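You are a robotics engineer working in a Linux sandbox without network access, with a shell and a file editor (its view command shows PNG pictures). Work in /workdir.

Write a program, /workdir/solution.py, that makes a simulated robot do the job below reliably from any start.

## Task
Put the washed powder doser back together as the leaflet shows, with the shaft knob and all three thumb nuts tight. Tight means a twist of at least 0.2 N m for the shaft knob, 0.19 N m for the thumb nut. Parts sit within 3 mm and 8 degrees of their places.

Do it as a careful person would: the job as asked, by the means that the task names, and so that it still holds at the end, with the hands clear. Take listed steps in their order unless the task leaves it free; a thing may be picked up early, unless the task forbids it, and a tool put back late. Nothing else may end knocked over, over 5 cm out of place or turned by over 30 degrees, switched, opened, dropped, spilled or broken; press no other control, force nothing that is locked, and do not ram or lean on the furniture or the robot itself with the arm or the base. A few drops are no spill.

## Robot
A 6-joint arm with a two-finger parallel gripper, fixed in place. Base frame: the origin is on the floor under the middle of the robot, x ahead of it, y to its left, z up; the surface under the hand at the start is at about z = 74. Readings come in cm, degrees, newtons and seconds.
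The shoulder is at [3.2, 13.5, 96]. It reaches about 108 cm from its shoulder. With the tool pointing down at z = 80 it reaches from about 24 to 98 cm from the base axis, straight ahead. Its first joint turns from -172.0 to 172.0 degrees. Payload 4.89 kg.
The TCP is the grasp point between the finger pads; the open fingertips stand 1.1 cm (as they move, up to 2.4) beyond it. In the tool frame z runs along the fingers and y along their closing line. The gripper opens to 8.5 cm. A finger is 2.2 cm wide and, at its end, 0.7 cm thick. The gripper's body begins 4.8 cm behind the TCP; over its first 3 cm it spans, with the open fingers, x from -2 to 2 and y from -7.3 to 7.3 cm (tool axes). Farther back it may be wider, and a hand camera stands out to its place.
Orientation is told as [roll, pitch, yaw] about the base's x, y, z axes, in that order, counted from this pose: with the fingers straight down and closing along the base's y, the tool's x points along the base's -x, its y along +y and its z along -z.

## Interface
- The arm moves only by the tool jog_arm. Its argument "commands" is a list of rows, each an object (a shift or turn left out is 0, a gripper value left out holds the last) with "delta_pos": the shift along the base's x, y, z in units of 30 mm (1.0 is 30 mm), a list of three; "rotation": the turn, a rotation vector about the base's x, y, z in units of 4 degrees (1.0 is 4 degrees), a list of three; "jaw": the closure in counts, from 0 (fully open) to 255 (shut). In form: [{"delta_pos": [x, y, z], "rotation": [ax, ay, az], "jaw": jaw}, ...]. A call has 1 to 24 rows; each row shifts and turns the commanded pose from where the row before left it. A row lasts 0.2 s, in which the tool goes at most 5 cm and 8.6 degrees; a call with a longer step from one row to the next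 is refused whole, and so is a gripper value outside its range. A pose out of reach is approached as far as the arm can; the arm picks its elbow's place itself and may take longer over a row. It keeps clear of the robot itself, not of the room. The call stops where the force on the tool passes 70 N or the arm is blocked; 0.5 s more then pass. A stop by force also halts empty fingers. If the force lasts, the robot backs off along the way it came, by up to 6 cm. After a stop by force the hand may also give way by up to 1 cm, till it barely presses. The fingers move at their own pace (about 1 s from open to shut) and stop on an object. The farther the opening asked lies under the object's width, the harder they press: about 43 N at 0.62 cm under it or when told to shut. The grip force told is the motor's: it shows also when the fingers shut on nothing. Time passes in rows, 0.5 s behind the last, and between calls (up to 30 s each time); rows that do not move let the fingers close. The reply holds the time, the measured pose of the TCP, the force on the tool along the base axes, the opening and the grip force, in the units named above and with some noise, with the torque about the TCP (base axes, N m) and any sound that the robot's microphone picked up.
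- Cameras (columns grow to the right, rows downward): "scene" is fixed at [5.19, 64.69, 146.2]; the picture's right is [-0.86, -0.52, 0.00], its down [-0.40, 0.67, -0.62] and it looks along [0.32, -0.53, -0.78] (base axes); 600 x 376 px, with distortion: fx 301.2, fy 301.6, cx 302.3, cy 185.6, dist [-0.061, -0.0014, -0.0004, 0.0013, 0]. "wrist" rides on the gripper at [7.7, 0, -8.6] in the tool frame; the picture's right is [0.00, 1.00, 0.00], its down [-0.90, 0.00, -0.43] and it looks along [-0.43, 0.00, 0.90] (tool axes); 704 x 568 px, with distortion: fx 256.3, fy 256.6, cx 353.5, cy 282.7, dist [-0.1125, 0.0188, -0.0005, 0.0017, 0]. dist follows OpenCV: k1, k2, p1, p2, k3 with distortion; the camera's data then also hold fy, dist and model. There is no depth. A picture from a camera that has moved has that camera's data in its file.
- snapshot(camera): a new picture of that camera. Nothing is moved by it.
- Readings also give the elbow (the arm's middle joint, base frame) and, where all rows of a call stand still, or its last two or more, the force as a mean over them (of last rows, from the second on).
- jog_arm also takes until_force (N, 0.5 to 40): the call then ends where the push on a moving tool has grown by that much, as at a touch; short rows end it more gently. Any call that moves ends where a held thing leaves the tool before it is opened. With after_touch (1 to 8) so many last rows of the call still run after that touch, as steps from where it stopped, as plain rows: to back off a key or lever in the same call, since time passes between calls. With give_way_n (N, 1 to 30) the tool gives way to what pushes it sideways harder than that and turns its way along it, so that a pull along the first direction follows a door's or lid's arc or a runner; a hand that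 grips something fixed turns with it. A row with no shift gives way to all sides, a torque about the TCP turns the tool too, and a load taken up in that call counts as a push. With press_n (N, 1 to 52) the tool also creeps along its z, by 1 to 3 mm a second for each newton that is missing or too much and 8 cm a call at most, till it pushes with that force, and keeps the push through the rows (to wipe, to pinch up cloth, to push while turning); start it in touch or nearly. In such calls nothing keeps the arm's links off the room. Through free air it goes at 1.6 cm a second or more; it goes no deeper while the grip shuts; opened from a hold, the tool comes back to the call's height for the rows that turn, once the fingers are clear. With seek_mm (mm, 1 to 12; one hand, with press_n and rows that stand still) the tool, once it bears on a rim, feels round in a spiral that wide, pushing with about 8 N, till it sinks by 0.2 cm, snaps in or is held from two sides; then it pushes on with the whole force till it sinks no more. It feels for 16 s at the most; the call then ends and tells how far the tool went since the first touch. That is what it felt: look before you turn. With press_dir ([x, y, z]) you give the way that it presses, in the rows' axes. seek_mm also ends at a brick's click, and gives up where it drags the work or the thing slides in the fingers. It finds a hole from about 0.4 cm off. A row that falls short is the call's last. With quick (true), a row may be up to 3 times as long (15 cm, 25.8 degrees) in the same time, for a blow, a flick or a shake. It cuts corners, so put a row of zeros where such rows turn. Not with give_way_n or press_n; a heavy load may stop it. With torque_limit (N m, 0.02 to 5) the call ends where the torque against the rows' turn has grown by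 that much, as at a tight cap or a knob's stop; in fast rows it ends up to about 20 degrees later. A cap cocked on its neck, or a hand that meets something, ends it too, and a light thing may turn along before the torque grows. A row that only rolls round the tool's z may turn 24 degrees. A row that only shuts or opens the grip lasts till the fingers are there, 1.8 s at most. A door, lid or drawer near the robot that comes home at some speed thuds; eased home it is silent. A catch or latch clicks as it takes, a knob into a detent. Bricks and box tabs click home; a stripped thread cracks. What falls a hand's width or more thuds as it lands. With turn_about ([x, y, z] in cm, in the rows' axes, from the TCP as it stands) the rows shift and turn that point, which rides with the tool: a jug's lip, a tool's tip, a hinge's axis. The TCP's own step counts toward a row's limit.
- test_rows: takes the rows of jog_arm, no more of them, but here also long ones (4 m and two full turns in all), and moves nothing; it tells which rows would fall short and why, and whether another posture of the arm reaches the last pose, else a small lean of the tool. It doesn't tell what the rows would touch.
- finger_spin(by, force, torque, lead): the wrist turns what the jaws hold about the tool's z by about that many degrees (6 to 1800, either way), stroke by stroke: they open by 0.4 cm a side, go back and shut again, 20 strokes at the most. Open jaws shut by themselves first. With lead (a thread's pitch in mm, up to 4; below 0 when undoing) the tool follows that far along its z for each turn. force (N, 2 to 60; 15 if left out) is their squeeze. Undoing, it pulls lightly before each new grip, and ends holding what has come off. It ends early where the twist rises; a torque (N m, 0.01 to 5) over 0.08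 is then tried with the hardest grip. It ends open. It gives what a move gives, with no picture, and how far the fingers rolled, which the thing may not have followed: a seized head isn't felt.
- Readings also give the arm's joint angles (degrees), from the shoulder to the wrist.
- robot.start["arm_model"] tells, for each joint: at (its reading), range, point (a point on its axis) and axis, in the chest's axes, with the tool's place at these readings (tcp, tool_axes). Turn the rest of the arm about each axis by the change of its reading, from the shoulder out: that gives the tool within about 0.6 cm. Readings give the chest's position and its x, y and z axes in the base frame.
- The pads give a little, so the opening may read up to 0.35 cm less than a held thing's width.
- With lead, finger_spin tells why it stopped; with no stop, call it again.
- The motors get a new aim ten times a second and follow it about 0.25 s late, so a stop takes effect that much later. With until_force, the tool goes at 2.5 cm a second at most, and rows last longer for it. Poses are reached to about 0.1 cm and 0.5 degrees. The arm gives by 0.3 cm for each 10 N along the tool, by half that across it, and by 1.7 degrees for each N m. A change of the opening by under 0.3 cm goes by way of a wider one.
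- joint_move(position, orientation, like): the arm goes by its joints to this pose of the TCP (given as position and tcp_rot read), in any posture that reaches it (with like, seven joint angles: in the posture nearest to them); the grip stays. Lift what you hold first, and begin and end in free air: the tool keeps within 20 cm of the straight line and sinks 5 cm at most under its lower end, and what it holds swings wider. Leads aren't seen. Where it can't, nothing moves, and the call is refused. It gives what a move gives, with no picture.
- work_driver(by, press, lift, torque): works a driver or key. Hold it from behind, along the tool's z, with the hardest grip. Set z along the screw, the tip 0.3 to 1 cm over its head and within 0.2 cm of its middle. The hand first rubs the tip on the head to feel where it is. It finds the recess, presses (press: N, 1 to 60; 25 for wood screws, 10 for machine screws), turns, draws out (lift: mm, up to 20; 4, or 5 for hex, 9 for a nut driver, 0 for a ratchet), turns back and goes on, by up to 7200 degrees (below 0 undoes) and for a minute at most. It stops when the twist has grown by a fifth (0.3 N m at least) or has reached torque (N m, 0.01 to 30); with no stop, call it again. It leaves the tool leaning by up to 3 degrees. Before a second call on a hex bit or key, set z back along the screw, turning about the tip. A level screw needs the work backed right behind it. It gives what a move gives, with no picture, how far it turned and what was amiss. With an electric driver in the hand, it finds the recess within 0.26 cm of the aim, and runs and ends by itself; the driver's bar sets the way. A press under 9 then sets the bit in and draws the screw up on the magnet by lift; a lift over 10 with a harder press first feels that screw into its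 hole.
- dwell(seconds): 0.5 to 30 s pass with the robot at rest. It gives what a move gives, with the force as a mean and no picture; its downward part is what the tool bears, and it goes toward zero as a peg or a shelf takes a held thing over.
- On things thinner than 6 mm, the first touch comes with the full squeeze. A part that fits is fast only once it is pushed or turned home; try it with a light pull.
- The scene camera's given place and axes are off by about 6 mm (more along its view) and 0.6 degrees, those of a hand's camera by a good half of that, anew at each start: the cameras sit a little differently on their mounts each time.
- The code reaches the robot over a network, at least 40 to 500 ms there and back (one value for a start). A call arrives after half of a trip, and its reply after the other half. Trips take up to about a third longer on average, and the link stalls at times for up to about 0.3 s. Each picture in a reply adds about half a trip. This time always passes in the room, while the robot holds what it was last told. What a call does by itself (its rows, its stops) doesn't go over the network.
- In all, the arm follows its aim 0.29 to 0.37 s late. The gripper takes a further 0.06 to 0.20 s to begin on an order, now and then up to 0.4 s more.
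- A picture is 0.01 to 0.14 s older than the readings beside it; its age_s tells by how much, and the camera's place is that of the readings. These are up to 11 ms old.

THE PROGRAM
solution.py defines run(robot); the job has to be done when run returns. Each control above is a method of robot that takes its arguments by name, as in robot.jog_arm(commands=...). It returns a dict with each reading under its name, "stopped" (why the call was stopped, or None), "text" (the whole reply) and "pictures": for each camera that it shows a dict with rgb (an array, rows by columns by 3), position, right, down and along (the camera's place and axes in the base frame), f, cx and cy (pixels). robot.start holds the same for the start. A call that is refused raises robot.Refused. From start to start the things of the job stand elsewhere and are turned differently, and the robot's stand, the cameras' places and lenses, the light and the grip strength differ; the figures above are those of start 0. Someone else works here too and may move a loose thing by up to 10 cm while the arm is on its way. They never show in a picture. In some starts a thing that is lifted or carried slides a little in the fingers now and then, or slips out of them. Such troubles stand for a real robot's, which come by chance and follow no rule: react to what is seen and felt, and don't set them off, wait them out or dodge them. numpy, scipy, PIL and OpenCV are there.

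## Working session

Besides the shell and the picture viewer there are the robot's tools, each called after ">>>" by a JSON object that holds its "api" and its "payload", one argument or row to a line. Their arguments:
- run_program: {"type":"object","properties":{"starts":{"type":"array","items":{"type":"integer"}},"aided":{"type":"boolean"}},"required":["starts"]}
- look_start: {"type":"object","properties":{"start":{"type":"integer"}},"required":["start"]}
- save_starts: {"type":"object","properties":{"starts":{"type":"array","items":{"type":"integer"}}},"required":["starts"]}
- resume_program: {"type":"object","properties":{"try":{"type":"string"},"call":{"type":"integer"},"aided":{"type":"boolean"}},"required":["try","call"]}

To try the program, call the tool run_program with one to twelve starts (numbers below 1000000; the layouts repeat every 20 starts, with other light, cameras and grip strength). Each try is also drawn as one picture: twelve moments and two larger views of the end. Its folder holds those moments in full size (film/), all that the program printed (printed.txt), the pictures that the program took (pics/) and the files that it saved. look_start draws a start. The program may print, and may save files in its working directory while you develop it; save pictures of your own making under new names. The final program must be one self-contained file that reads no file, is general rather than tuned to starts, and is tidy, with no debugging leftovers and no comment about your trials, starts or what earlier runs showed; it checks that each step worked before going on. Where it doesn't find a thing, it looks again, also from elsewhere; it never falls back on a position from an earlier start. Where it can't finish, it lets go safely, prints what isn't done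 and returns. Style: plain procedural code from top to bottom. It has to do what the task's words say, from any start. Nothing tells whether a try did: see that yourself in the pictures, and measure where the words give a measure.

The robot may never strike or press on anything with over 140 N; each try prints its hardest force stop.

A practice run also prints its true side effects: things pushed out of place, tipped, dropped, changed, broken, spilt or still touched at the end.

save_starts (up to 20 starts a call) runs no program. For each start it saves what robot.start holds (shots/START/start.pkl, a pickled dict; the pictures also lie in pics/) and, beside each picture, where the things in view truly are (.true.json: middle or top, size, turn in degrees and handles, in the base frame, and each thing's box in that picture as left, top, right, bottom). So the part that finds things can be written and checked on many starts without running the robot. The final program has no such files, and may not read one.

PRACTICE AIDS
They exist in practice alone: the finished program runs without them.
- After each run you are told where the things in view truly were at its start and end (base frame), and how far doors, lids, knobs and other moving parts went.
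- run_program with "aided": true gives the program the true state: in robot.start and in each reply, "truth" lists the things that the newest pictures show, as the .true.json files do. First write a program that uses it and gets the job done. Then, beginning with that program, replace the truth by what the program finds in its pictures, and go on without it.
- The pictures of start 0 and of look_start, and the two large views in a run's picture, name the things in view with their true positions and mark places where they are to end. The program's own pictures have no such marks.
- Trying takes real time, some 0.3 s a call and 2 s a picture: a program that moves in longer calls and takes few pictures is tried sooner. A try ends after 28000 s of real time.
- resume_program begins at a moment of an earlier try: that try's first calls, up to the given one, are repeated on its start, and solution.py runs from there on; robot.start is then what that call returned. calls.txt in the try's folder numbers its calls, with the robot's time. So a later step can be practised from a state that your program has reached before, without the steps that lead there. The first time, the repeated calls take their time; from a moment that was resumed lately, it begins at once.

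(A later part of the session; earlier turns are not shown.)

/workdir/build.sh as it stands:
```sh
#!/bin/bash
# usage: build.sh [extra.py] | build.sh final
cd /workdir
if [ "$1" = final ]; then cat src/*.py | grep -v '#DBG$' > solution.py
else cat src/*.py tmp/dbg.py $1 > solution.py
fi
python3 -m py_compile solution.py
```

```bash
cd /workdir; cat src/f_plan.py src/g_seat.py src/g_turn.py
```

```text
# ---------------------------------------------------------------- room for the gripper

def lathe(*profile, at=(0, 0)):
    """Points on the skin of a round body, given as (radius, height) pairs."""
    rings = []
    for a, b in zip(np.array(profile, float), profile[1:]):
        for radius, z in np.linspace(a, b, int(np.linalg.norm(b - a) / 0.45) + 2):
            angles = np.linspace(0, 2 * np.pi, int(radius * 18) + 1, endpoint=False)
            rings.append(np.c_[at[0] + radius * np.cos(angles), at[1] + radius * np.sin(angles), z + 0 * angles])
    return np.vstack(rings)


def block(*spans):
    return box_corners(*[np.linspace(low, high, int((high - low) / 0.5) + 2) for low, high in spans])


BODIES = {
    "white disc": lathe((7.2, 0), (7.2, 1), (1.6, 1), (1.6, 2.6), (0, 2.6)),
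    "blue disc": lathe((7.2, 0), (7.2, 0.8), (1.6, 0.8), (1.6, 2.2), (0, 2.2)),
    "ring": lathe((1.6, 0), (1.6, 1.2), (1, 1.2)),
    "sleeve": lathe((1.6, 0), (1.6, 4.6), (1.3, 4.6)),
    "knob": lathe((1.3, 0), (1.64, 1), (1.64, 2.2), (0, 2.2)),
    "nut": lathe((1.2, 0), (1.2, 1.6), (0, 1.6)),
    "wiper": np.r_[block((-4.35, 4.35), (-1.1, 1.1), (0, 1.2)), block((0.4, 4), (-0.15, 0.15), (-1.2, 0))],
    "bridge": block((-11.6, 11.6), (-2.2, 2.2), (0, 1)),
    "hopper": lathe((1.6, 0), (1.6, 2.9), (2, 2.9), (4.6, 7), (4.6, 11.3), (4.3, 11.3)),
    "screen": lathe((4.2, 0), (4.2, 0.5), (0.7, 0.5), (0.7, 3), (0, 3)),
    "lid": lathe((4.7, 0), (4.7, 1), (1.05, 1), (1.05, 3.1), (0, 3.1)),
    "doser": np.vstack([
        block((-8.5, 8.5), (-12.5, 12.5), (3.6, 4)), lathe((7.4, 4.5), (0.9, 4.5), (0.9, 10.4), (0.4, 11.6)),
        lathe((1, 4), (1, 10.3), (0.4, 12.7), at=WIPER_POST),
        *[lathe((0.8, 4), (0.8, 11.2), (0.4, 11.2), (0.4, 13.2), at=at) for at in BRIDGE_POSTS],
        *[lathe((0.9, 0), (0.9, 3.5), at=at) for at in rectangle(7.2, 11.2)]]),
}
HEIGHTS = {kind: body[:, 2].max() for kind, body in BODIES.items()}
EITHER_WAY_UP = ("sleeve", "ring", "bridge")

# The ways in which a part can lie on the table, as turns from upright; the first is its usual one.
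LIES = {**{kind: [(0, 0, 0)] for kind in BODIES},
        **{kind: [(0, 0, 0), (0, 90, 0)] for kind in ("sleeve", "ring")},
        **{kind: [(0, 0, 0), (0, 90, 0), (0, 180, 0)] for kind in ("nut", "knob")},
        "hopper": [(0, 0, 0), (0, 90, 0), (0, 180, 0)],
        "wiper": [(0, -14, 0), (52, 0, 0), (-52, 0, 0), (90, 0, 0), (-90, 0, 0), (180, 0, 0), (0, 90, 0)]}


def resting(kind, R, at, level=TABLE):
    """The pose of a part that is turned like this and rests on the level, its middle over at."""
    body = BODIES[kind] @ R.T
    return np.r_[at[:2] - (body.min(0) + body.max(0))[:2] / 2, level - body[:, 2].min()], R


def standing(pose):
    return tilt_of(pose[1]) < 30


def normalised(kind, pose):
    """The same pose, told with the right side up where the part has none."""
    if kind in EITHER_WAY_UP and pose[1][2, 2] < -0.1:
        return compose(pose, (HEIGHTS[kind] * UP, turn([180, 0, 0])))
    return pose


def form_of(kind, pose):
    return SHAPES[kind]


def without(parts, part):
    return [other for other in parts if other is not part]


def solid(mask, size):
    return cv2.morphologyEx(mask.astype(np.uint8), cv2.MORPH_OPEN, np.ones((size, size))) > 0


def map_fixtures(views):
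    """Notes the table's outline, and points on the black holders and on the leaflet behind the doser."""
    views, points = [table_view(view) for view in views], []
    local = plan_grid((0, 0), 68, 0.4)
    grid = S.base[0][:2] + local @ S.base[1][:2, :2].T
    table, seen = fused(views, grid, TABLE, "table")
    S.table = Delaunay(cv2.convexHull(grid[solid(table > 0.7, 12)].astype(np.float32))[:, 0])
    vacant = cv2.erode((S.table.find_simplex(grid) >= 0).astype(np.uint8), np.ones((15, 15))) > 0
    for part in S.loose:
        for core in place(part.pose, CORES[part.kind]) if part.kind != "wiper" else ():
            vacant &= np.linalg.norm(grid - core[:2], axis=-1) > FEET[part.kind] + 0.6
    for z in TABLE + np.arange(0.6, 3.7, 0.5):
        black = solid((fused(views, grid, z, "holder")[0] > 0.8) & vacant, 3)
        points.append(np.c_[grid[black], np.full(black.sum(), z)])
    leaflet = solid((cv2.medianBlur(table, 5) < 0.4) & seen & (local[..., 0] > 9), 24)
    for strip, line in zip(leaflet[::3], local[::3]):
        if strip.any() and abs(line[0, 1]) < 62:
            u, v = line[strip.argmax()]
            points.append(place(S.base, [(u + 0.45 * z + back, v, z)
                                         for z in range(28) for back in range(0, 28 - z, 2)]))
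    S.fixtures = np.vstack(points)


def obstacles(but=None):
    things = [place(part.pose, BODIES[part.kind]) for part in S.loose + S.fitted if part is not but]
    return np.vstack([place(S.base, BODIES["doser"]), S.fixtures, *things])


def surroundings(points, middle, lowest=TABLE):
    """The obstacles that the gripper can meet near middle, and the tall ones that the wrist can meet."""
    near = (np.linalg.norm(points[:, :2] - middle[:2], axis=1) < 26) & (points[:, 2] > lowest)
    return points[near], points[points[:, 2] > TABLE + 4][::3]


def gripper_boxes(width, opening):
    """The gripper between two openings, as boxes (low and high corner) on one side of the tool."""
    inner, outer, tip = width / 2, opening / 2, tip_depth(width)
    return np.array([[(-1.1, inner, -30), (1.1, outer + 0.8, tip)],
                     [(-1.35, inner, -30), (1.35, outer + 1.5, tip - 1.5)],
                     [(-1.95, inner, -30), (1.95, outer + 3.05, tip - 3.6)],
                     [(-2, 0, -30), (2, min(outer + 4.5, 7.3), -4.8)],
                     [(-3.9, 0, -30), (3.9, 4.3, -6.3)],
                     [(0, 0, -30), (10.2, 2.3, -7.3)]])


def box_feet(tool, boxes):
    """The lowest level of each box."""
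    up = tool[1][2]
    return tool[0][2] + (boxes[:, :, ::2] * up[::2]).min(1).sum(1) - abs(up[1]) * boxes[:, 1, 1]


def clearance(tool, boxes, scene):
    """The least gap around gripper and wrist as they come into this pose, from above or along the fingers."""
    points, tall = scene
    feet = box_feet(tool, boxes) - TABLE
    gap = min(feet[1:].min(), np.inf if feet[0] > 0.1 else -2)
    for joint in wrist_joints(*tool):
        gap = min(gap, joint[2] - TABLE - 7, np.linalg.norm(tall - joint, axis=1).min() - 7)
    for rise in (0, 1.2, 2.5, 4, 6) if tool[1][2, 2] > -0.995 else (0,):
        local = (points - tool[0] - rise * UP) @ tool[1]
        local[:, 1] = np.abs(local[:, 1])
        local = local[(local[:, 2] < 4.5) & (local[:, 1] < 9.5) & (np.abs(local[:, 0] - 3) < 9.5)]
        for low, high in boxes if len(local) else ():
            beyond = np.maximum(low - local, local - high)
            gap = min(gap, (np.linalg.norm(np.maximum(beyond, 0), axis=1) + np.minimum(beyond.max(1), 0)).min())
    return gap


def ease(tool, grip, spare, scene, enough, headroom):
    """How well the gripper fits into this pose, opened by spare: up to enough, and below 0 where it touches."""
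    if not (reachable(*tool) and reachable(*above(tool, headroom))):
        return -np.inf
    gap = clearance(tool, gripper_boxes(grip.width, grip.width + spare), scene)
    return min(gap, enough) + 3 * min(gap - 0.1, 0)


def best_of(options):
    """The option whose first item is the greatest."""
    return max(options, key=lambda option: option[0], default=(-np.inf, None))


# ---------------------------------------------------------------- choosing a grip

# For each part: the width that the fingers close on, and the height of their tips over the part's foot.
GRIPS = {"white disc": (3.2, 1.25), "blue disc": (3.2, 1.0), "ring": (3.2, 0.2), "sleeve": (3.2, 3.3),
         "knob": (3.4, 0.9), "nut": (2.4, 0.45), "wiper": (2.2, 0.25), "bridge": (0.96, 0.2),
         "hopper": (0.45, 8.8), "screen": (1.36, 1.3), "lid": (2.1, 1.35)}
SCREWED = ("knob", "nut")
LEANS = (0, -12, 12, -24, 24, -36, 36)


def grip_spots(kind):
    """Where on a part the fingers may close: x, y, the tool's yaw, and what speaks against it."""
    yaws = range(0, 360, 60 if kind == "knob" else 15)
    if kind == "bridge":
        return [(0, y, yaw, 0) for y in (-1.72, 1.72) for yaw in (0, 180)]
    if kind == "wiper":
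        return [(x, 0, yaw, 0.05 * abs(x + 1)) for x in (-2, -1, 0, 1, 2, 3) for yaw in (0, 180)]
    if kind == "hopper":
        return [(*about_z(yaw)[:2, 1] * side, yaw, 0) for yaw in yaws for side in (-4.38, 4.38)]
    return [(*about_z(yaw)[:2, 0] * off, yaw, 0.3 * abs(off)) for yaw in yaws
            for off in ((0,) if kind in SCREWED else (0, -0.55, 0.55))]


def upright_grips(kind, leans):
    """The grips on a standing part: the tool's pose in its frame, the width, and what speaks against each."""
    width, height = GRIPS[kind]
    for lean in leans:
        edge = 0.7 * np.clip(lean / 25, -1, 1)
        z = height + (1.1 - abs(edge)) * np.sin(np.radians(abs(lean)))
        for x, y, yaw, cost in grip_spots(kind):
            R = tool_axes(yaw, lean)
            yield SimpleNamespace(pose=(np.array([x, y, z]) - R @ (edge, 0, tip_depth(width)), R),
                                  width=width, cost=cost + 0.008 * abs(lean), lie=turn(LIES[kind][0]))


def ranked(part, grips, points):
    """The grips that the part can be taken with where it lies, the best first, each with its rating."""
    scene, options, best = surroundings(points, part.pose[0], TABLE + 0.1), [], -np.inf
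    for grip in grips:
        if 0.75 - grip.cost > best - 0.4:
            tool = compose(part.pose, grip.pose)
            rating = ease(tool, grip, SPARE, scene, 0.75, 6) - grip.cost - 0.0005 * abs(twist(*tool))
            options, best = options + [(rating, grip)], max(best, rating)
    return sorted([option for option in options if option[0] > -2], key=lambda option: -option[0])


def seat_scene(seat, but=None):
    return surroundings(obstacles(but), seat[0], seat[0][2] - 1.5)


def plan_setting(kind, grip, seat, scene):
    """The best of the ways in which a part that is held in this grip sits alike on its seat: rating and pose."""
    options, count = [], 24 if kind == "knob" else SIDES.get(kind, 24)
    for k in range(count):
        pose = compose(seat, level_pose(0, 0, 0, 360 * k / count))
        tool = compose(pose, grip.pose)
        rating = ease(tool, grip, 0.55, scene, 0.5, ENTRIES[kind] + 1)
        options.append((rating - 0.0005 * abs(twist(*tool) - 160 * (kind in SCREWED)), pose))
    return best_of(options)


def plan_grip(part, seat):
    """The grip with the most room both where a standing part is and at its seat: its rating and the grip."""
    scene, best = seat_scene(seat, part), (-np.inf, None)
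    for rating, grip in ranked(part, upright_grips(part.kind, (0,) if part.kind in SCREWED else LEANS), obstacles(part)):
        if rating + 0.4 < best[0]:
            break
        best = best_of([best, (rating + plan_setting(part.kind, grip, seat, scene)[0], grip)])
    return best


def way_out(part):
    """The least level shift that takes a part clear of what hangs over it."""
    body, (points, _) = place(part.pose, BODIES[part.kind]), surroundings(obstacles(part), part.pose[0])
    beside = cKDTree(points)
    overhead = cKDTree(points[points[:, 2] > body[:, 2].max() + 0.3][:, :2].reshape(-1, 2))
    room = min(0.3, beside.query(body)[0].min()) - 0.05
    for length in np.arange(0, 9, 0.75):
        for way in [about_z(angle)[:, 0] for angle in range(0, 360, 20)] if length else [0 * UP]:
            if overhead.query((body + length * way)[:, :2], distance_upper_bound=0.55)[0].min() > 0.55 and all(
                    beside.query(body + t * way, distance_upper_bound=1)[0].min() > room
                    for t in np.arange(0.4, length + 0.4, 0.4)):
                return length * way
    return 0 * UP


# ---------------------------------------------------------------- where the parts belong

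ORDER = (["white disc", "ring"] + ["sleeve"] * 6
         + ["blue disc", "knob", "wiper", "nut", "bridge", "nut", "nut", "hopper", "screen", "lid"])

# How far over its seat a part first meets the doser.
ENTRIES = {"white disc": 7.2, "ring": 4.6, "sleeve": 1.0, "blue disc": 3.4, "knob": 1.2, "wiper": 2.4,
           "nut": 1.2, "bridge": 2.0, "hopper": 2.9, "screen": 4.0, "lid": 0.7}


def fitted(kind):
    return [part for part in S.fitted if part.kind == kind]


def within_reach(seat):
    """The seat of a knob or nut, leaned toward the robot as far as the arm needs to work along its axis."""
    axis = unit(np.cross(seat[0] - S.pivot, UP))
    for lean in np.arange(0, 12, 0.5):
        pose = seat[0] + 0.8 * (UP - turn(lean * axis) @ UP), turn(lean * axis) @ seat[1]
        if stretch(*above(compose(pose, (3 * UP, FINGERS_DOWN)), 2.3)) < 80.9:
            break
    return pose


def seat_of(kind):
    """The pose in which the next part of this kind belongs."""
    done = len(fitted(kind))
    if kind == "sleeve":
        return compose(fitted("white disc")[0].pose, level_pose(*POCKETS[done], 0))
    if kind == "blue disc":
        return above(fitted("white disc")[0].pose, 3.8)
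    if kind in ("screen", "lid"):
        return above(fitted("hopper")[0].pose, 7.3 if kind == "screen" else 10.6)
    if kind == "nut":
        return within_reach(compose(S.base, level_pose(*(WIPER_POST, *BRIDGE_POSTS)[done], 12.2 if done else 11.7)))
    if kind == "knob":
        return within_reach(compose(S.base, level_pose(0, 0, 10.6)))
    return compose(S.base, {
        "white disc": level_pose(0, 0, 4.6), "ring": level_pose(0, 0, 7.2),
        "wiper": level_pose(WIPER_POST[0], WIPER_POST[1] + WIPER_HOLE, 10.5, -90),
        "bridge": level_pose(*HOPPER_SEAT, 11.2, 90), "hopper": level_pose(*HOPPER_SEAT, 9.4)}[kind])


# ---------------------------------------------------------------- righting a part, or bringing it within reach

# The heights on a round part's axis at which it can be gripped when it lies.
WAISTS = {"sleeve": (3.5, 2.3), "ring": (0.6,), "nut": (1.0,), "knob": (1.5,), "hopper": (10.2,)}


def laying_pose(pose, grip):
    """The tool's pose for setting a part down in this pose, with the fingertips just off the table."""
    tool = compose(pose, grip.pose)
    return above(tool, max(0, TABLE + 0.2 - box_feet(tool, gripper_boxes(grip.width, grip.width))[0]))


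def rising_axes(kind, R):
    """The axes of a lying part of which one should be turned upward next."""
    if kind == "wiper":
        return [R[:, 2] if abs(R[2, 0]) > 0.7 else -R[:, 0]]
    if kind not in WAISTS:
        return []
    if R[2, 2] < -0.7:
        return [R @ about_z(yaw)[:, 0] for yaw in range(0, 360, 30)]
    return [R[:, 2], -R[:, 2]] if kind in EITHER_WAY_UP else [R[:, 2]]


def lying_grips(kind, pose, tipping):
    """The grips across a lying part, each with the lie in which it is set down: a quarter turn on, or the same."""
    for axis in rising_axes(kind, pose[1]):
        closing = unit(np.cross(axis, UP))
        top, across = np.cross(closing, axis), closing @ pose[1]
        lie = turn(closing * (np.degrees(np.arccos(axis[2])) - (0 if tipping else 90))) @ pose[1]
        if kind == "wiper":
            width = 2.2 * abs(across[1]) + 1.2 * abs(across[2])
            points = [(x, 0, 0.6) for x in ((-1, 1) if abs(pose[1][2, 0]) > 0.7 else (-2.2,))]
            lie = about_z(heading(lie[:, 0])) @ turn(LIES[kind][0]) if lie[2, 2] > 0.9 else lie
        else:
            width, sides = GRIPS[kind][0], (-4.44, 4.44) if kind == "hopper" else (0,)
            heights = [HEIGHTS[kind] - z if axis @ pose[1][:, 2] < -0.5 else z for z in WAISTS[kind]]
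            points = [z * UP + side * across for z in heights for side in sides]
        for lean, side, point, edge, depth in product((35, 42, 49, 56) if tipping else (0, -20, 20, -40, 40), (1, -1),
                                                      points, (0, -0.6, 0.6), (1.2, 0.7, 0.35)):
            fingers = turn(-lean * closing) @ -top
            R = np.c_[np.cross(side * closing, fingers), side * closing, fingers]
            tool = place(pose, point) - R @ (edge, 0, tip_depth(width) - depth), R
            grip = SimpleNamespace(pose=compose(invert(pose), tool), width=width, lie=lie)
            laid = resting(kind, lie, (0, 0))
            laying = laying_pose(laid, grip)
            fall = laying[0][2] - compose(laid, grip.pose)[0][2]
            room = box_feet(laying, gripper_boxes(width, width + SPARE))[1:].min() - TABLE
            grip.cost = 0.3 * abs(edge) + 0.4 * (1.2 - depth) + fall + (0 if tipping else 0.9 + 0.004 * abs(lean))
            if room > 0.6:
                yield grip


def free_spots(points, near):
    """Places on the table with room around them, well within reach."""
    grid = plan_grid(S.pivot, 78, 3)
    reach = np.linalg.norm(grid - S.pivot[:2], axis=-1)
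    usable = np.all([S.table.find_simplex(grid + edge) >= 0 for edge in six_round(9)], 0) & (reach > 40) & (reach < 76)
    room = cKDTree(points[:, :2]).query(grid)[0]
    score = usable * (10 + np.minimum(room, 14) - 0.05 * np.linalg.norm(grid - near[:2], axis=-1))
    return [np.r_[grid[cell], TABLE] for _, cell in peaks_of(score, grid, 0, 10, 4)]


def plan_laying(part, grip, lie):
    """Where to set a part down in this lie so that it is easy to take again: the rating and its pose."""
    points, options, best = obstacles(part), [], (-np.inf, None)
    beside = cKDTree(points[:, :2])
    for rank, spot in enumerate(free_spots(points, part.pose[0])):
        scene = surroundings(points, spot)
        for yaw in range(0, 360, 30):
            pose = resting(part.kind, about_z(yaw) @ lie, spot)
            tool, room = laying_pose(pose, grip), beside.query(place(pose, BODIES[part.kind])[:, :2])[0].min()
            options.append((ease(tool, grip, SPARE, scene, 0.5, 4) + min(room - 2, 0)
                            - 0.02 * rank - 0.0005 * abs(twist(*tool)), pose))
    for rating, pose in sorted(options, key=lambda option: -option[0]):
        if rating < best[0] + 0.25:
            break
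        if not standing(normalised(part.kind, pose)):
            laid = SimpleNamespace(kind=part.kind, pose=pose)
            grips = sorted(lying_grips(part.kind, pose, True), key=lambda grip: grip.cost)
            rating += best_of(ranked(laid, grips, points))[0] - 0.75 + min([grip.cost for grip in grips] + [2])
        best = best_of([best, (rating, pose)])
    return best


def plan_detour(part, seat):
    """How to set a part down elsewhere, nearer to standing if it lies: the rating, the grip and the new pose."""
    if standing(part.pose):
        grips = list(upright_grips(part.kind, LEANS + (-48, 48)))
    else:
        grips = [*lying_grips(part.kind, part.pose, True), *lying_grips(part.kind, part.pose, False)]
    best = -np.inf, None, None
    for rating, grip in ranked(part, sorted(grips, key=lambda grip: grip.cost), obstacles(part))[:8]:
        if rating + 0.2 < best[0]:
            break
        laying, pose = plan_laying(part, grip, grip.lie)
        best = best_of([best, (rating + laying, grip, pose)])
    rating, grip, pose = best
    if grip and standing(part.pose):
        rating = min(rating, plan_grip(SimpleNamespace(kind=part.kind, pose=pose), seat)[0])
    return rating, grip, pose
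```

```bash
cd /workdir; cat src/h_hand.py src/j_search.py src/k_fit.py src/z_run.py
```

```text
# ---------------------------------------------------------------- getting about

def hang(R):
    """How far the gripper or what it holds reaches under the TCP."""
    depth = -box_feet((0 * UP, R), gripper_boxes(0, S.width)).min()
    if S.held is None:
        return depth
    return max(depth, -(place(invert(S.grip.pose), BODIES[S.held.kind]) @ R[2]).min())


def go(*poses, step=4.0):
    """Goes through the poses and comes to rest in free air."""
    move(*poses, step=min(step, 2.5) if S.held else step, rest=2)
    steady()


def travel(goal):
    """Goes to the goal over the top of everything on the table."""
    start, corners = S.aim, []
    if apart(S.p, goal[0]) > 1.5 or np.linalg.norm(turn_vector(goal[1] @ S.R.T)) > 8:
        top = max([TABLE + 13.2] + [place(part.pose, BODIES[part.kind])[:, 2].max() for part in S.fitted + S.loose])
        least = top + 1.5 + max(hang(R) for _, R in poses_between(start, goal, 50))
        boxes, points = gripper_boxes(0, S.width), obstacles()
        tall = points[points[:, 2] > TABLE + 10]
        for height in np.arange(least, max(least, TABLE + 32) + 4, 4):
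            ends = [pulled_in(above(pose, max(0, height - pose[0][2]))) for pose in (start, goal)]
            if all(clearance(pose, boxes, surroundings(tall, pose[0])) > 1 for pose in poses_between(*ends, 4)[1:-1]):
                break
        corners = [pose for pose, end in zip(ends, (start, goal)) if pose[0][2] > end[0][2] + 0.3]
    go(*corners, goal)


def shoot(point, yaw, lean=0.0):
    """A picture with the camera at this point, or as near to it as reach and room allow."""
    p, R = camera_at(point, yaw, lean)
    outward = unit((p - S.pivot) * [1, 1, 0])
    p = p + outward * max(0, 32 - apart(p - 24.2 * R[:, 2], S.pivot))
    pose, points = pulled_in((p, R)), obstacles()
    excess = twist(*pose) - np.clip(twist(*pose), -160, 160)
    pose = pose[0], pose[1] @ about_z(excess)
    while clearance(pose, gripper_boxes(0, S.width), surroundings(points, pose[0])) < 1.5:
        pose = pulled_in(above(pose, 2))
    travel(pose)
    return look()


def views_around(point, height, sides=(-110, 0, 110)):
    """Pictures of this point from several sides, counted from the robot's."""
    yaws = [heading(point - S.pivot) + side for side in sides]
    return [shoot(point + about_z(yaw) @ (-0.45 * height, 0, height), yaw) for yaw in yaws]


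# ---------------------------------------------------------------- taking and leaving a part

def remeasure(part, views):
    """Measures a loose part anew; False if the last view doesn't show it where it was."""
    if place(part.pose, BODIES[part.kind])[:, 2].max() < TABLE + 3.5:
        views = [table_view(view) for view in views]
    form = form_of(part.kind, part.pose)
    pose = fit(views, form, part.pose, part.slack, (7, 4, 2.5, 1.5))[0]
    support = fit(views[-1:], form, pose, np.divide(part.slack, 20), (1.5,))[2]
    log("remeasure", part.kind, (pose[0] - part.pose[0]).round(2), turn_vector(pose[1] @ part.pose[1].T).round(1), round(support, 2))  #DBG
    if support > 0.35:
        part.pose = pose
    return support > 0.35


def depth_in(kind, grip):
    """How far the gripper has to draw back from this grip till the fingers are clear of the part."""
    local = place(invert(grip.pose), BODIES[kind])
    return tip_depth(grip.width) - local[np.abs(local[:, 0]) < 1.5, 2].min()


def holding():
    return S.held is not None and 0.45 * S.grip.width < S.width < S.grip.width + 0.6


def let_go(spare):
    """Opens a little and draws the fingers back from the held part."""
    open_to(max(S.width, S.grip.width) + spare)
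    distance = depth_in(S.held.kind, S.grip) + 1
    S.held = None
    clear = pulled_in(backed(S.aim, distance))
    go(clear, pulled_in(above(clear, max(1, 7 - distance))), step=1.5)


def take(part, grip):
    """Grips a loose part and lifts it clear."""
    kind, views, clear = part.kind, [], depth_in(part.kind, grip)
    log("take", kind, part.pose[0].round(1), "tilt", round(tilt_of(part.pose[1])), "grip", grip.pose[0].round(2), round(grip.width, 2), "lean", round(tilt_of(compose(part.pose, grip.pose)[1] @ FINGERS_DOWN)))  #DBG
    S.focus = part.pose[0]
    if part.slack == FREE:
        views = views_around(part.pose[0], 20, (-70, 70))
    for way_there, distance in ((travel, clear + 10), (go, clear + 2.5)):
        way_there(pulled_in(backed(compose(part.pose, grip.pose), distance)))
        open_to(grip.width + SPARE)
        views.append(look())
        if not remeasure(part, views):
            S.loose = without(S.loose, part)
            raise Hitch("it isn't where it was")
    tool = compose(part.pose, grip.pose)
    go(backed(tool, clear + 0.6))
    way = tool[1][:, 2]
    advance(way, (tool[0] - S.aim[0]) @ way, 6)
    log("down", (S.p - tool[0]).round(2), S.force)  #DBG
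    S.held, S.grip, S.loose = part, SimpleNamespace(**vars(grip)), without(S.loose, part)
    if (tool[0] - S.p) @ way > 0.4:
        let_go(SPARE)
        raise Hitch("the fingers met something on their way down")
    jog([jaw_row(0)])
    jog([row()] * 2)
    log("shut", S.width, S.reply["finger_force"], (S.p - tool[0]).round(2), S.force)  #DBG
    if not holding():
        let_go(SPARE)
        raise Hitch("the fingers didn't close on it")
    view = look()
    if part.slack != FREE and standing(part.pose):
        remeasure(part, [view])
    S.grip.pose = compose(invert(part.pose), view.tool)
    log("grip", (S.grip.pose[0] - grip.pose[0]).round(2), turn_vector(S.grip.pose[1] @ grip.pose[1].T).round(1))  #DBG
    shift = way_out(part)
    if shift.any():
        log("way out", shift.round(1))  #DBG
        advance(UP, 0.3, 15)
        advance(unit(shift), np.linalg.norm(shift), 12)
    if advance(UP, 3.5, 15) and holding():
        let_go(SPARE)
        raise Hitch("it is caught under something")
    if not holding():
        raise Hitch("it slipped out of the fingers")


def lay_down(pose):
    """Sets the held part down on the table in this pose."""
    part, tool = S.held, laying_pose(pose, S.grip)
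    S.focus = None
    travel(above(tool, 3))
    if not holding():
        raise Hitch("it slipped out of the fingers")
    advance(-UP, 3.1, 4, 0.3)
    log("laid", part.kind, pose[0].round(1), "tilt", round(tilt_of(pose[1])), (S.p - tool[0]).round(2), S.width)  #DBG
    part.pose, part.slack, S.focus = normalised(part.kind, pose), table_slack(part.kind), pose[0]
    S.loose.append(part)
    let_go(SPARE)


# ---------------------------------------------------------------- looking for what has moved or fallen

def tour():
    """Pictures of the whole table."""
    stations = (-20, -45), (2, -45), (2, -15), (-20, -15), (-20, 15), (-20, 42), (0, 42), (0, 15)
    return [shoot(place(S.base, (u, v, 32)), heading(S.base[1][:, 0])) for u, v in stations]


def forget_moved(views):
    """Strikes the loose parts off that these views should show and don't."""
    for part in list(S.loose):
        shown = showing([table_view(view) for view in views], part.pose[0] + UP, 3)
        shown = [view for view in shown if apart(view.origin, part.pose[0]) < 32]
        if shown and max(fit([view], form_of(part.kind, part.pose), part.pose, (0.1,) * 3 + (1,) * 3, (2, 1.5))[2]
                         for view in shown) < 0.3:
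            log("gone", part.kind, part.pose[0].round(1))  #DBG
            S.loose = without(S.loose, part)


def look_again(views, middle, half):
    forget_moved(views)
    find_parts(views, middle, half)
    log("missed", {kind: missed(kind) for kind in COUNTS if missed(kind)})  #DBG


# ---------------------------------------------------------------- screwing

TIGHT = {"knob": 0.2, "nut": 0.19}
PITCH = 0.125


def roll_rows(angle, pace):
    """Rows that turn the tool about its own axis, clockwise from above."""
    count = max(1, int(np.ceil(abs(angle) / pace)))
    return [row(rotation=S.aim[1][:, 2] * angle / count)] * count


def start_thread(seat):
    """Turns the held knob or nut onto its stud; a light pull tells whether the thread has taken it."""
    move(above(S.aim, -0.05))
    grip, angle = compose(invert(seat), S.aim), min(300, twist(*S.aim) + 155)
    poses = [compose(compose(seat, level_pose(0, 0, 0, -a)), grip) for a in np.linspace(0, angle, int(angle / 8) + 2)]
    stopped = jog([row(b[0] - a[0], turn_vector(b[1] @ a[1].T)) for a, b in zip(poses, poses[1:])] + [row()] * 2)
    log("first turn", stopped, round(angle), S.force, S.reply["wrist_torque"], S.width)  #DBG
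    return not stopped and advance(UP, 0.6, 4, 0.1) and holding()


def regrip(part, level):
    """Opens, turns back and takes a new hold of a knob or nut that stands this high over its seat."""
    width, height = GRIPS[part.kind]
    jog([jaw_row(width + 1.1)] + roll_rows(twist(*S.aim) - 160, 23) + [row()] * 2)
    steady()
    p, R = compose(part.pose, ((height + tip_depth(width)) * UP, FINGERS_DOWN))
    move((p + level * UP, R @ about_z(twist(p, R) - 160)), step=0.5)
    jog([jaw_row(0)])
    if abs(S.width - width) > 0.5:
        open_to(width + 1.1)
        move(above(S.aim, 5), step=1.5)
        S.fitted = without(S.fitted, part)
        raise Hitch("it came off its stud")


def torque_now(readings=1):
    """The twist with which the held thing resists the tool's turn, as a mean of so many readings."""
    torques = [S.reply["wrist_torque"]] + [S.robot.dwell(seconds=0.5)["wrist_torque"] for _ in range(readings - 1)]
    return -np.mean(torques, 0) @ S.R[:, 2]


def tighten(part, level):
    """Turns on in small steps till the part is well over tight or the fingers slip; returns the greatest twist."""
    greatest, slipped = 0, 0
    for count in range(60):
        if twist(*S.aim) < -155:
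            regrip(part, level)
        jog(roll_rows(3, 3) + [row()])
        first = torque_now()  #DBG
        greatest = max(greatest, torque_now(4 if torque_now() > max(greatest, 0.1) else 1))
        log("step", round(first, 2), round(greatest, 3), S.width, round(twist(*S.aim)), S.reply.get("heard", ""))  #DBG
        slipped += 3 * (greatest > 0.13)
        if greatest > TIGHT[part.kind] + (0.03 if slipped > 40 else 0.08) or slipped > 110 or count > 20 and not slipped:
            break
    return greatest


def screw_down(part, level):
    """Runs a started knob or nut down its thread, stroke by stroke, and tightens it."""
    greatest, turned, tries = 0, 300, 0
    while greatest < TIGHT[part.kind] + 0.02 and tries < 3 and turned < 5000:
        regrip(part, level)
        start = twist(*S.aim)
        stopped = jog(roll_rows(315, 15) + [row()] * 2, torque_limit=0.12)
        stroke = start - twist(*S.aim)
        turned, level = turned + stroke + 1, max(0, level - PITCH * stroke / 360)
        log("stroke", bool(stopped), round(turned), round(level, 2), S.force, S.reply["wrist_torque"], S.width, S.reply["finger_force"])  #DBG
        if stopped or turned > 3000:
            greatest = tighten(part, level)
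            tries += greatest > 0.13
    open_to(GRIPS[part.kind][0] + 1.1)
    go(pulled_in(above(S.aim, 7)), step=1.5)
    part.twist = greatest
    log("screwed", part.kind, round(greatest, 3), round(turned))  #DBG


# ---------------------------------------------------------------- fitting a part

SEATED = {**SHAPES, "screen": shape(circle(0.68, 3, 3, LIGHT), circle(4.2, 0.5, 0.5, DARK))}


def measure_in_hand(view, trusted):
    """Measures the held part in the fingers, and notes its new place there if it has slid."""
    origin, axes = compose(invert(view.tool), (view.origin, view.axes))
    views = [SimpleNamespace(**{**vars(view), "origin": origin, "axes": axes})]
    form, held = SHAPES[S.held.kind], invert(S.grip.pose)
    fits = [fit(views, form, held, (0.3, 0.3, 0.3, 0, 3, 3), (7, 4, 2.5, 1.5))]
    if fits[0][2] < 0.55:
        pads = (tip_depth(S.width) - 0.5) * UP
        for x, z, pitch in product((-0.5, 0, 0.5), (0, 0.6), (-10, 0, 10)):
            slid = compose((pads + (x, 0, z) - turn([0, pitch, 0]) @ pads, turn([0, pitch, 0])), held)
            fits.append(fit(views, form, slid, (0.3, 0.1, 0.3, 0, 6, 1), (7, 4, 2.5, 1.5)))
    pose, _, support, _ = max(fits, key=lambda result: result[2] + 0.15 * (result is fits[0]))
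    change = np.r_[pose[0] - held[0], turn_vector(pose[1] @ held[1].T)]
    slid = (np.abs(change) > (0.12, 0.15, 0.35, 3.5, 3.5, 1.2)).any()
    log("in hand", change.round(2), round(support, 2), "w", S.width, "SLID" * int(slid))  #DBG
    if support > 0.45 and (trusted or slid):
        S.grip.pose = invert(pose)


def measure_stack(view):
    """Measures how the white disc is turned, by its empty pockets and the sleeves in the others."""
    disc, filled = fitted("white disc")[0], len(fitted("sleeve"))
    form = shape(*[circle(1.645, 0.1, 0.9, PALE, at, True) for at in POCKETS[filled:]],
                 *[circle(radius, 4.57, 4.57, LIGHT, at, radius < 1.5)
                   for at in POCKETS[:filled] for radius in (1.6, 1.37)])
    pose, _, support, _ = fit([view], form, disc.pose, (0.1, 0.1, 0, 0, 0, 3))
    log("stack", place(invert(S.base), pose[0]).round(2), round(heading(pose[1][:, 0]) - heading(S.base[1][:, 0]), 2), round(support, 2))  #DBG
    if support > 0.4:
        disc.pose = disc.pose[0], pose[1]


def push_home(kind, tool):
    """Lowers the held part onto its seat, more firmly and feeling round where it snags; tells whether it got there."""
    met = advance(-UP, S.aim[0][2] - tool[0][2] + 0.7, 6 if kind == "wiper" else 8, 0.3)
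    log("lowered", met, (S.p - tool[0]).round(2), S.force, S.reply["wrist_torque"])  #DBG
    if S.p[2] - tool[0][2] > (0.5 if kind == "wiper" else 0.2):
        met = advance(-UP, S.p[2] - tool[0][2] + 0.8, 9 if kind == "wiper" else 16, 0.15)
        log("pushed", met, (S.p - tool[0]).round(2), S.force, S.reply["wrist_torque"])  #DBG
    if S.p[2] - tool[0][2] > 0.5 and holding():
        jog([row()] * 3, press_n=9 if kind == "wiper" else 12, seek_mm=3, press_dir=[0, 0, -1])
        log("seek", (S.p - tool[0]).round(2), turn_vector(S.R @ tool[1].T).round(1), S.force)  #DBG
        met = advance(-UP, max(0, S.p[2] - tool[0][2]) + 0.8, 8, 0.15)
        log("pushed", met, (S.p - tool[0]).round(2), S.force, S.reply["wrist_torque"])  #DBG
    return met and holding() and S.p[2] - tool[0][2] < 0.5


def is_seated(part):
    """Looks whether a part sits where it belongs; a poor picture is followed by others from the side."""
    views = [look()]
    for _ in range(2):
        pose, _, support, _ = fit(views, SEATED[part.kind], part.pose, (0.3, 0.3, 0.3, 0, 0, 3), (7, 4, 2.5, 1.5))
        shift = pose[0] - part.pose[0]
        log("seated", shift.round(2), turn_vector(pose[1] @ part.pose[1].T).round(2), round(support, 2))  #DBG
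        if support > 0.25 and np.hypot(*shift[:2]) < 0.3 and shift[2] < 0.5:
            if part.kind in ("white disc", "ring", "sleeve"):
                measure_stack(views[0])
            return True
        views = views_around(part.pose[0] + UP, 18, (-70, 70)) if len(views) == 1 else views
    return False


def put(seat):
    """Fits the held part on its seat."""
    part, kind, scene = S.held, S.held.kind, seat_scene(seat)
    _, pose = plan_setting(kind, S.grip, seat, scene)
    S.focus = None
    for attempt in range(3 if pose else 0):
        travel(above(compose(pose, S.grip.pose), ENTRIES[kind] + 1.6))
        if not holding():
            raise Hitch("it slipped out of the fingers")
        measure_in_hand(look(), kind == "wiper" or attempt > 0)
        tool = compose(pose, S.grip.pose)
        log("put", kind, attempt, round(ease(tool, S.grip, 0.55, scene, 0.5, ENTRIES[kind]), 2), tool[0].round(2))  #DBG
        if ease(tool, S.grip, 0.55, scene, 0.5, ENTRIES[kind]) < -1.5:
            raise Hitch("it sits badly in the fingers")
        go(above(tool, ENTRIES[kind] + 0.7))
        if kind in SCREWED:
            met = advance(-UP, ENTRIES[kind] + 0.5, 4, 0.3)
            level = S.aim[0][2] - tool[0][2]
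            log("touch", met, (S.p - tool[0]).round(2))  #DBG
            if met and holding() and start_thread(pose):
                break
        elif push_home(kind, tool):
            break
        if advance(UP, tool[0][2] + ENTRIES[kind] + 1.6 - S.aim[0][2], 25) and holding():
            let_go(0.55)
            raise Hitch("it jammed on its way in")
    else:
        raise Hitch("it doesn't go onto its seat")
    part.pose, S.focus = seat, seat[0]
    S.fitted.append(part)
    if kind in SCREWED:
        S.held = None
        screw_down(part, np.clip(level - 0.15, 0.4, 0.8))
    else:
        let_go(0.55)
    if not is_seated(part):
        S.fitted = without(S.fitted, part)
        raise Hitch("it doesn't sit where it belongs")


# ---------------------------------------------------------------- the job

def find_doser(start):
    """Finds the doser, first in the pictures at the start, else from other places."""
    views = [make_view(start["pictures"]["scene"]), make_view(start["pictures"]["wrist"], S.width)]
    _, base = best_of(spot_doser(view, (55, -10), 62) for view in views)
    move((np.r_[S.p[:2], max(S.p[2], TABLE + 39)], S.R))
    places = [S.pivot + 55 * about_z(bearing)[:, 0] for bearing in (0, -45, 45, -90, 90)]
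    for middle in ([base[0]] if base else []) + places:
        bearing = heading(middle - S.pivot)
        go(pulled_in(camera_at(np.r_[middle[:2], TABLE] + about_z(bearing) @ (-12, 0, 47), bearing)))
        view = look()
        score, base = spot_doser(view, middle, 45)
        log("doser", round(score, 2))  #DBG
        if score > 0.4:
            S.base = base if base[1][:, 0] @ (base[0] - S.pivot) > 0 else (base[0], base[1] @ about_z(180))
            return view
    raise Hitch("the doser wasn't found")


def survey(start):
    """Measures the doser, sets the hand camera right by it, and finds the parts and fixtures around it."""
    views = [find_doser(start)] + tour()
    for side, back, lean in ((-110, 4, 0), (-60, 13, 25), (0, 4, 0), (60, 13, 25), (110, 4, 0)):
        views.append(shoot(place(S.base, about_z(side) @ (-back, 0, 25)), heading(S.base[1][:, 0]) + side, lean))
    S.base, S.mount, support, _ = fit(views, SHAPES["doser"], S.base, (1, 1, 0, 0, 0, 3),
                                      (16, 12, 8, 5, 3, 2, 1.5), (0.5,) * 6)
    log("base", S.base[0].round(2), heading(S.base[1][:, 0]).round(2), S.mount.round(3), round(support, 2))  #DBG
    if support < 0.4:
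        raise Hitch("the doser couldn't be measured")
    S.calibrated = True
    for view in views:
        view.free = free_of_gripper(view)
    look_again(views, S.base[0], 66)
    map_fixtures(views)


def regroup():
    """After a hitch: frees the hand, and looks what has become of the things where it happened."""
    jog([row()] * 4)
    if holding():
        _, pose = plan_laying(S.held, S.grip, S.grip.lie)
        lay_down(pose)
    S.held, S.focus = None, np.r_[(S.p if S.focus is None else S.focus)[:2], TABLE]
    look_again(views_around(S.focus, 32), S.focus, 36)


def fit_next(kind):
    """Fits the part of this kind that is easiest to take, or first brings one upright and within reach."""
    if not any(part.kind == kind for part in S.loose):
        look_again(tour(), S.base[0], 66)
    parts = sorted([part for part in S.loose if part.kind == kind], key=lambda part: apart(part.pose[0], S.base[0]))
    if not parts:
        raise Hitch("it wasn't found")
    seat, best = seat_of(kind), (-np.inf, None, None)
    for part in parts:
        if standing(part.pose) and best[0] < 1:
            best = best_of([best, (*plan_grip(part, seat), part)])
    rating, grip, part = best
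    log("plan", kind, round(rating, 2))  #DBG
    if rating < 0:
        detour = best_of((*plan_detour(part, seat), part) for part in parts)
        log("detour", round(detour[0], 2))  #DBG
        if detour[0] - 1 > rating:
            _, grip, pose, part = detour
            take(part, grip)
            lay_down(pose)
            return
    if grip is None:
        S.focus = parts[0].pose[0]
        raise Hitch("there is no way to grip it")
    take(part, grip)
    put(seat)


def install(kind):
    """Keeps at one step of the leaflet till it is done."""
    done, hitches, troubled = len(S.fitted), 0, False
    for _ in range(16):
        try:
            if troubled:
                regroup()
            troubled = False
            fit_next(kind)
        except (Hitch, S.robot.Refused) as hitch:
            print(f"{kind}: {hitch}")
            log("HITCH", kind, hitch, S.p.round(1), S.width)  #DBG
            hitches, troubled = hitches + 1, True
        if len(S.fitted) > done or hitches > 6:
            break
    if len(S.fitted) == done:
        raise Hitch(f"the {kind} couldn't be fitted")
    if kind in SCREWED and getattr(S.fitted[-1], "twist", 0) < TIGHT[kind]:
        print("NOT TIGHT?")  #DBG
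        log("NOT TIGHT")  #DBG


def stand_clear():
    """Sets down what the hand still holds, and raises it well clear."""
    if holding():
        advance(-UP, S.p[2] - TABLE - 3, 4)
        let_go(SPARE)
    S.held = None
    go(pulled_in(above(S.aim, max(0, TABLE + 38 - S.p[2]))))


def run(robot):
    S.robot, S.mount, S.calibrated, S.focus = robot, np.zeros(6), False, None
    S.loose, S.fitted, S.held, S.fixtures = [], [], None, np.empty((0, 3))
    S.pivot = np.add(robot.start["arm_model"]["point"][0], robot.start["chest position"])
    note(robot.start)
    aim_anew()
    try:
        survey(robot.start)
        for kind in ORDER:
            checkpoint()  #DBG
            install(kind)
        print("The doser is assembled.")
    except (Hitch, robot.Refused) as hitch:
        print(f"Stopped: {hitch}. Not done: {', '.join(ORDER[len(S.fitted):])}.")
    checkpoint()  #DBG
    stand_clear()
```

```bash
cd /workdir; cat tmp/dbg.py; echo ------; cat tmp/dev.py; echo ------; cat tmp/show.py; echo -----; cat tmp/x_drop.py; echo ----; cat tmp/x1.py; echo ----; cat tmp/t11.py; nproc; free -m
```

```text
# ---- development hooks
import pickle, base64, traceback, os
np.set_printoptions(suppress=True, linewidth=200)
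CALLS = [0]; SHOTS = []; LAST = [""]; TRUTH = []
def log(*a):
    LAST[0] = " ".join(map(str, a))
    with open("log.txt", "a") as f: f.write(f"[{CALLS[0]} t{S.reply['time_s']:.0f} p{len(SHOTS)}] " + LAST[0].replace("\n", " | ") + "\n")
def state():
    return {k: v for k, v in vars(S).items() if k not in ("robot", "reply", "p", "R", "width", "force", "joints")}
def checkpoint():
    pickle.dump(state(), open(f"state_{CALLS[0]}.pkl", "wb")); log("CHECKPOINT", len(S.fitted))
class Spy:
    def __init__(self, robot): self.r = robot; self.start = robot.start; self.Refused = robot.Refused
    def __getattr__(self, name):
        def call(**kw):
            reply = getattr(self.r, name)(**kw); CALLS[0] += 1
            if reply.get('truth'): TRUTH[:] = reply['truth']
            if name == "snapshot":
                for cam, pic in reply["pictures"].items():
                    SHOTS.append(dict(cam=cam, pic={**pic, "rgb": cv2.imencode(".png", pic["rgb"])[1]}, width=S.width, call=CALLS[0], truth=reply.get("truth"),
                        held=getattr(S.held, "kind", None), grip=getattr(getattr(S, "grip", None), "pose", None), loose=[(q.kind, q.pose) for q in S.loose], fitted=[(q.kind, q.pose) for q in S.fitted], mount=S.mount, p=S.p, R=S.R))
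                    pickle.dump(SHOTS[-1], open(f"shot_{len(SHOTS):03d}.pkl", "wb")); SHOTS[-1] = None
            with open("trace.txt", "a") as f:
                f.write(f"{CALLS[0]} {name} {len(kw.get('commands', []))} { {k: v for k, v in kw.items() if k != 'commands'} } " + reply["text"].replace("\n", " | ") + "\n")
            return reply
        return call
MAIN = [run]
def run(robot):
    try: MAIN[0](Spy(robot))
    except Exception:
        log("EXC", traceback.format_exc()); print(traceback.format_exc()[-400:])
------
import sys, glob, pickle, json, types, time
import numpy as np, cv2
np.set_printoptions(suppress=True,precision=3,linewidth=200)
src=''.join(open(f).read() for f in sorted(glob.glob('/workdir/src/*.py')))
open('/workdir/tmp/cat.py','w').write(src)
exec(compile(src,'/workdir/tmp/cat.py','exec'))
S.mount=np.zeros(6); S.calibrated=False; S.held=None
def log(*a): print(*a)
def load(i): return pickle.load(open(f'/workdir/shots/{i}/start.pkl','rb'))
def truth(i):
    seen={}
    for c in ['scene','wrist']:
        for t in json.load(open(f'/workdir/shots/{i}/pics/000_{c}.true.json'))['things']: seen[(t['name'],tuple(t['centre']))]=t
    return list(seen.values())
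def sheet(ims,cols,name='/workdir/tmp/v.png'):
    ims=[np.clip(i,0,255).astype(np.uint8) for i in ims]
    h=max(i.shape[0] for i in ims); w=max(i.shape[1] for i in ims)
    ims=[cv2.copyMakeBorder(i,0,h-i.shape[0],0,w-i.shape[1],cv2.BORDER_CONSTANT) for i in ims]
    while len(ims)%cols: ims.append(np.zeros_like(ims[0]))
    cv2.imwrite(name,np.vstack([np.hstack(ims[k:k+cols]) for k in range(0,len(ims),cols)])[:,:,::-1])
S.pivot=np.array([6.,0,96])
def survey(i):
    f=sorted(glob.glob(f'/workdir/runs/*_start{i}/survey.pkl'))[-1]
    return pickle.load(open(f,'rb'))
def draw(v,items,s=1,crop=None):
    im=cv2.resize(np.clip(255*(v.image/255)**.8,0,255).astype(np.uint8),None,fx=s,fy=s,interpolation=cv2.INTER_CUBIC)
    for form,pose in items:
        for q in visible_edges(v,form,pose,S.mount)[1]: cv2.circle(im,tuple(((q+.5)*s*16-8).astype(int)),int(8*min(s,2)),(255,0,255),-1,cv2.LINE_AA,4)
    if crop is not None:
        x,y,h=crop; im=cv2.getRectSubPix(im,(int(2*h*s),int(2*h*s)),(float(x*s),float(y*s)))
    return im
CAL=pickle.load(open('/workdir/tmp/cal.pkl','rb'))
NAMES={'white dosing disc':'white disc','blue dosing disc':'blue disc','dosing sleeve':'sleeve','spacer ring':'ring','powder wiper':'wiper','hopper bridge':'bridge','steel hopper':'hopper','lump screen':'screen','hopper lid':'lid','shaft knob':'knob','thumb nut':'nut'}
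def setup(i):
    base,out=survey(i)
    S.base,S.mount=CAL[i]; S.calibrated=True
    views=[make_view(o['pic'],o['r']['width']) for o in out]
    seen={}
    for o in out:
        for t in o['truth'] or []:
            if t['name'] in NAMES: seen[(t['name'],round(t['centre'][0]),round(t['centre'][1]))]=t
    return views,list(seen.values())
def shot(run,k):
    d=pickle.load(open(glob.glob(f'/workdir/runs/{run}/shot_{k:03d}.pkl')[0],'rb'))
    S.mount=d['mount']; S.calibrated=True
    v=make_view({**d['pic'],'rgb':cv2.imdecode(d['pic']['rgb'],1)},d['width'] if d['cam']=='wrist' else None); v.d=d
    return v
def state(run,k=-1):
    f=sorted(glob.glob(f'/workdir/runs/{run}/state_*.pkl'),key=lambda f:int(f.split('_')[-1][:-4]))[k]
    vars(S).update(pickle.load(open(f,'rb')))
------
exec(open('/workdir/tmp/dev.py').read())
# show.py run k1 k2 ... : crops of shots with the gripper mask's outline
run=sys.argv[1]; ims=[]
for k in sys.argv[2:]:
    if '_' in k: run=k; continue
    v=shot(run,int(k)); im=np.ascontiguousarray(draw(v,[]))
    if v.on_wrist: cv2.drawContours(im,cv2.findContours(v.free.astype(np.uint8),cv2.RETR_LIST,cv2.CHAIN_APPROX_NONE)[0],-1,(255,120,0),1); im=im[:480,92:612].copy()
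    cv2.putText(im,k,(5,20),0,.7,(255,0,255),2); ims.append(im)
sheet(ims,min(len(ims),4 if len(ims)>6 else 3))
-----
NAMES={'white dosing disc':'white disc','blue dosing disc':'blue disc','dosing sleeve':'sleeve','spacer ring':'ring','powder wiper':'wiper','hopper bridge':'bridge','steel hopper':'hopper','lump screen':'screen','hopper lid':'lid','shaft knob':'knob','thumb nut':'nut'}
def begin(robot):
    S.robot, S.mount, S.calibrated, S.focus = robot, np.zeros(6), False, None
    S.loose, S.fitted, S.held, S.fixtures = [], [], None, np.empty((0, 3))
    S.pivot = np.add(robot.start["arm_model"]["point"][0], robot.start["chest position"])
    note(robot.start); aim_anew(); survey(robot.start); checkpoint()
    return np.random.default_rng(int(abs(S.base[0][0] * 1000)))
def toss(kind, rng, near=15):
    parts = [p for p in S.loose if p.kind == kind and standing(p.pose) and not hasattr(p, "tossed")]
    if not parts: return None
    part = parts[rng.integers(len(parts))]
    rating, grip = best_of(ranked(part, upright_grips(kind, LEANS), obstacles(part)))
    if rating < 0.2: return None
    take(part, grip)
    z = TABLE + 14.7 + hang(S.R) + (8 if kind in ("screen", "lid") else 0)
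    move((np.r_[S.aim[0][:2], z], S.aim[1]), step=2.5)
    rows = rows_between(S.aim, (np.r_[S.base[0][:2], z], about_z(rng.uniform(-60, 60)) @ tool_axes(heading(S.base[0] - S.pivot))), 2.5)
    k = int(rng.integers(0, max(1, int((apart(S.p, S.base[0]) - near) / 2.5))))
    rows = rows[:k + 3]
    rows[k] = {**rows[k], "jaw": jaw_row(S.width + 1.5)["jaw"]}
    jog(rows + [row()] * 5)
    S.held = None; S.focus = np.r_[S.p[:2], TABLE]
    log("TOSSED", kind, S.p.round(1))
    return part
def true_one(kind):
    c = [t for t in TRUTH if NAMES.get(t["name"]) == kind and all(apart(t["centre"], place(p.pose, BODIES[kind]).mean(0)) > 1.5 for p in S.loose + S.fitted if p.kind == kind)]
    return min(c, key=lambda t: apart(t["centre"], S.focus)) if c else None
----
NAMES={'white dosing disc':'white disc','blue dosing disc':'blue disc','dosing sleeve':'sleeve','spacer ring':'ring','powder wiper':'wiper','hopper bridge':'bridge','steel hopper':'hopper','lump screen':'screen','hopper lid':'lid','shaft knob':'knob','thumb nut':'nut'}
def begin(robot):
    S.robot, S.mount, S.calibrated, S.focus = robot, np.zeros(6), False, None
    S.loose, S.fitted, S.held, S.fixtures = [], [], None, np.empty((0, 3))
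    S.pivot = np.add(robot.start["arm_model"]["point"][0], robot.start["chest position"])
    note(robot.start); aim_anew(); survey(robot.start); checkpoint()
    return np.random.default_rng(int(abs(S.base[0][0] * 1000)))
def toss(kind, rng, near=15):
    parts = [p for p in S.loose if p.kind == kind and standing(p.pose) and not hasattr(p, "tossed")]
    if not parts: return None
    part = parts[rng.integers(len(parts))]
    rating, grip = best_of(ranked(part, upright_grips(kind, LEANS), obstacles(part)))
    if rating < 0.2: return None
    take(part, grip)
    z = TABLE + 14.7 + hang(S.R) + (8 if kind in ("screen", "lid") else 0)
    move((np.r_[S.aim[0][:2], z], S.aim[1]), step=2.5)
    rows = rows_between(S.aim, (np.r_[S.base[0][:2], z], about_z(rng.uniform(-60, 60)) @ tool_axes(heading(S.base[0] - S.pivot))), 2.5)
    k = int(rng.integers(0, max(1, int((apart(S.p, S.base[0]) - near) / 2.5))))
    rows = rows[:k + 3]
    rows[k] = {**rows[k], "jaw": jaw_row(S.width + 1.5)["jaw"]}
    jog(rows + [row()] * 5)
    S.held = None; S.focus = np.r_[S.p[:2], TABLE]
    log("TOSSED", kind, S.p.round(1))
    return part
def true_one(kind):
    c = [t for t in TRUTH if NAMES.get(t["name"]) == kind and all(apart(t["centre"], place(p.pose, BODIES[kind]).mean(0)) > 1.5 for p in S.loose + S.fitted if p.kind == kind)]
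    return min(c, key=lambda t: apart(t["centre"], S.focus)) if c else None
def harness(robot):
    rng = begin(robot)
    for kind in ["sleeve", "nut", "knob", "ring", "wiper", "sleeve", "nut", "sleeve", "nut", "hopper"] + list(rng.choice(["white disc", "blue disc", "bridge", "screen", "lid"], 2, False)):
        try:
            part = toss(kind, rng, 10)
            if part is None: continue
            checkpoint()
            first = len(SHOTS); t = None
            for side in (-110, 0, 110):
                views_around(S.focus, 32, (side,)); t = true_one(kind) or t
            if t is None: log("LOSTFORGOOD", kind); continue
            views_around(np.array(t["centre"]), 15 + max(t["size"]) * 0.6)
            log("CASE", dict(kind=kind, first=first + 1, focus=S.focus.round(1).tolist(), call=CALLS[0], t={k: v for k, v in t.items() if k != "box"}))
            R = about_z(t["yaw"]) @ turn([0, t["tilt"], 0]) if kind != "wiper" else about_z(t["yaw"])
            part.pose, part.tossed, part.slack = resting(kind, R, np.array(t["centre"]), t["foot_top_z"][0]), True, FREE
            S.loose.append(part)
        except Hitch as hitch:
            log("HITCH", hitch); S.held = None; go(above(S.aim, 5))
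MAIN[0] = harness
----
exec(open('/workdir/tmp/dev.py').read())
for i in map(int,sys.argv[1:]):
    vars(S).update(pickle.load(open(f'tmp/S{i}.pkl','rb'))); S.held=None
    s=f'start {i}'
    for kind in ORDER:
        t0=time.time(); seat=seat_of(kind)
        for rep in range(4):
            parts=[p for p in S.loose if p.kind==kind]; best=(-np.inf,None,None)
            for p in parts:
                if standing(p.pose) and best[0]<1: best=best_of([best,(*plan_grip(p,seat),p)])
            r,g,p=best
            if r<0:
                d=best_of((*plan_detour(p,seat),p) for p in parts)
                s+=f' | {kind} r{r:.2f} DETOUR {d[0]:.2f}'
                if d[0]-1>r:
                    _,g,pose,p=d
                    s+=f' lean {tilt_of(compose(p.pose,g.pose)[1]@FINGERS_DOWN):.0f}->{tilt_of(compose(pose,g.pose)[1]@FINGERS_DOWN):.0f} to {place(invert(S.base),pose[0]).round(0)} tilt {tilt_of(pose[1]):.0f} c{g.cost:.2f} {time.time()-t0:.1f}s'
                    p.pose=normalised(kind,pose); continue
            break
        if g is None: s+=f' {kind}:NONE'; p=parts[0]
        else:
            lean=tilt_of(g.pose[1]@FINGERS_DOWN); w=way_out(p)
            if r<0.8 or lean>1 or w.any() or tilt_of(seat[1])>0.1: s+=f' | {kind}: r{r:.2f} lean{lean:.0f} out{np.linalg.norm(w):.1f} seat{tilt_of(seat[1]):.1f} {time.time()-t0:.1f}s'
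        p.pose=seat
        S.loose=without(S.loose,p); S.fitted.append(p)
    print(s,flush=True)
2
               total        used        free      shared  buff/cache   available
Mem:            3987         383        3577          13         282        3603
Swap:              0           0           0
```

```bash
cd /workdir; ./build.sh
```

```text
(no output)
```

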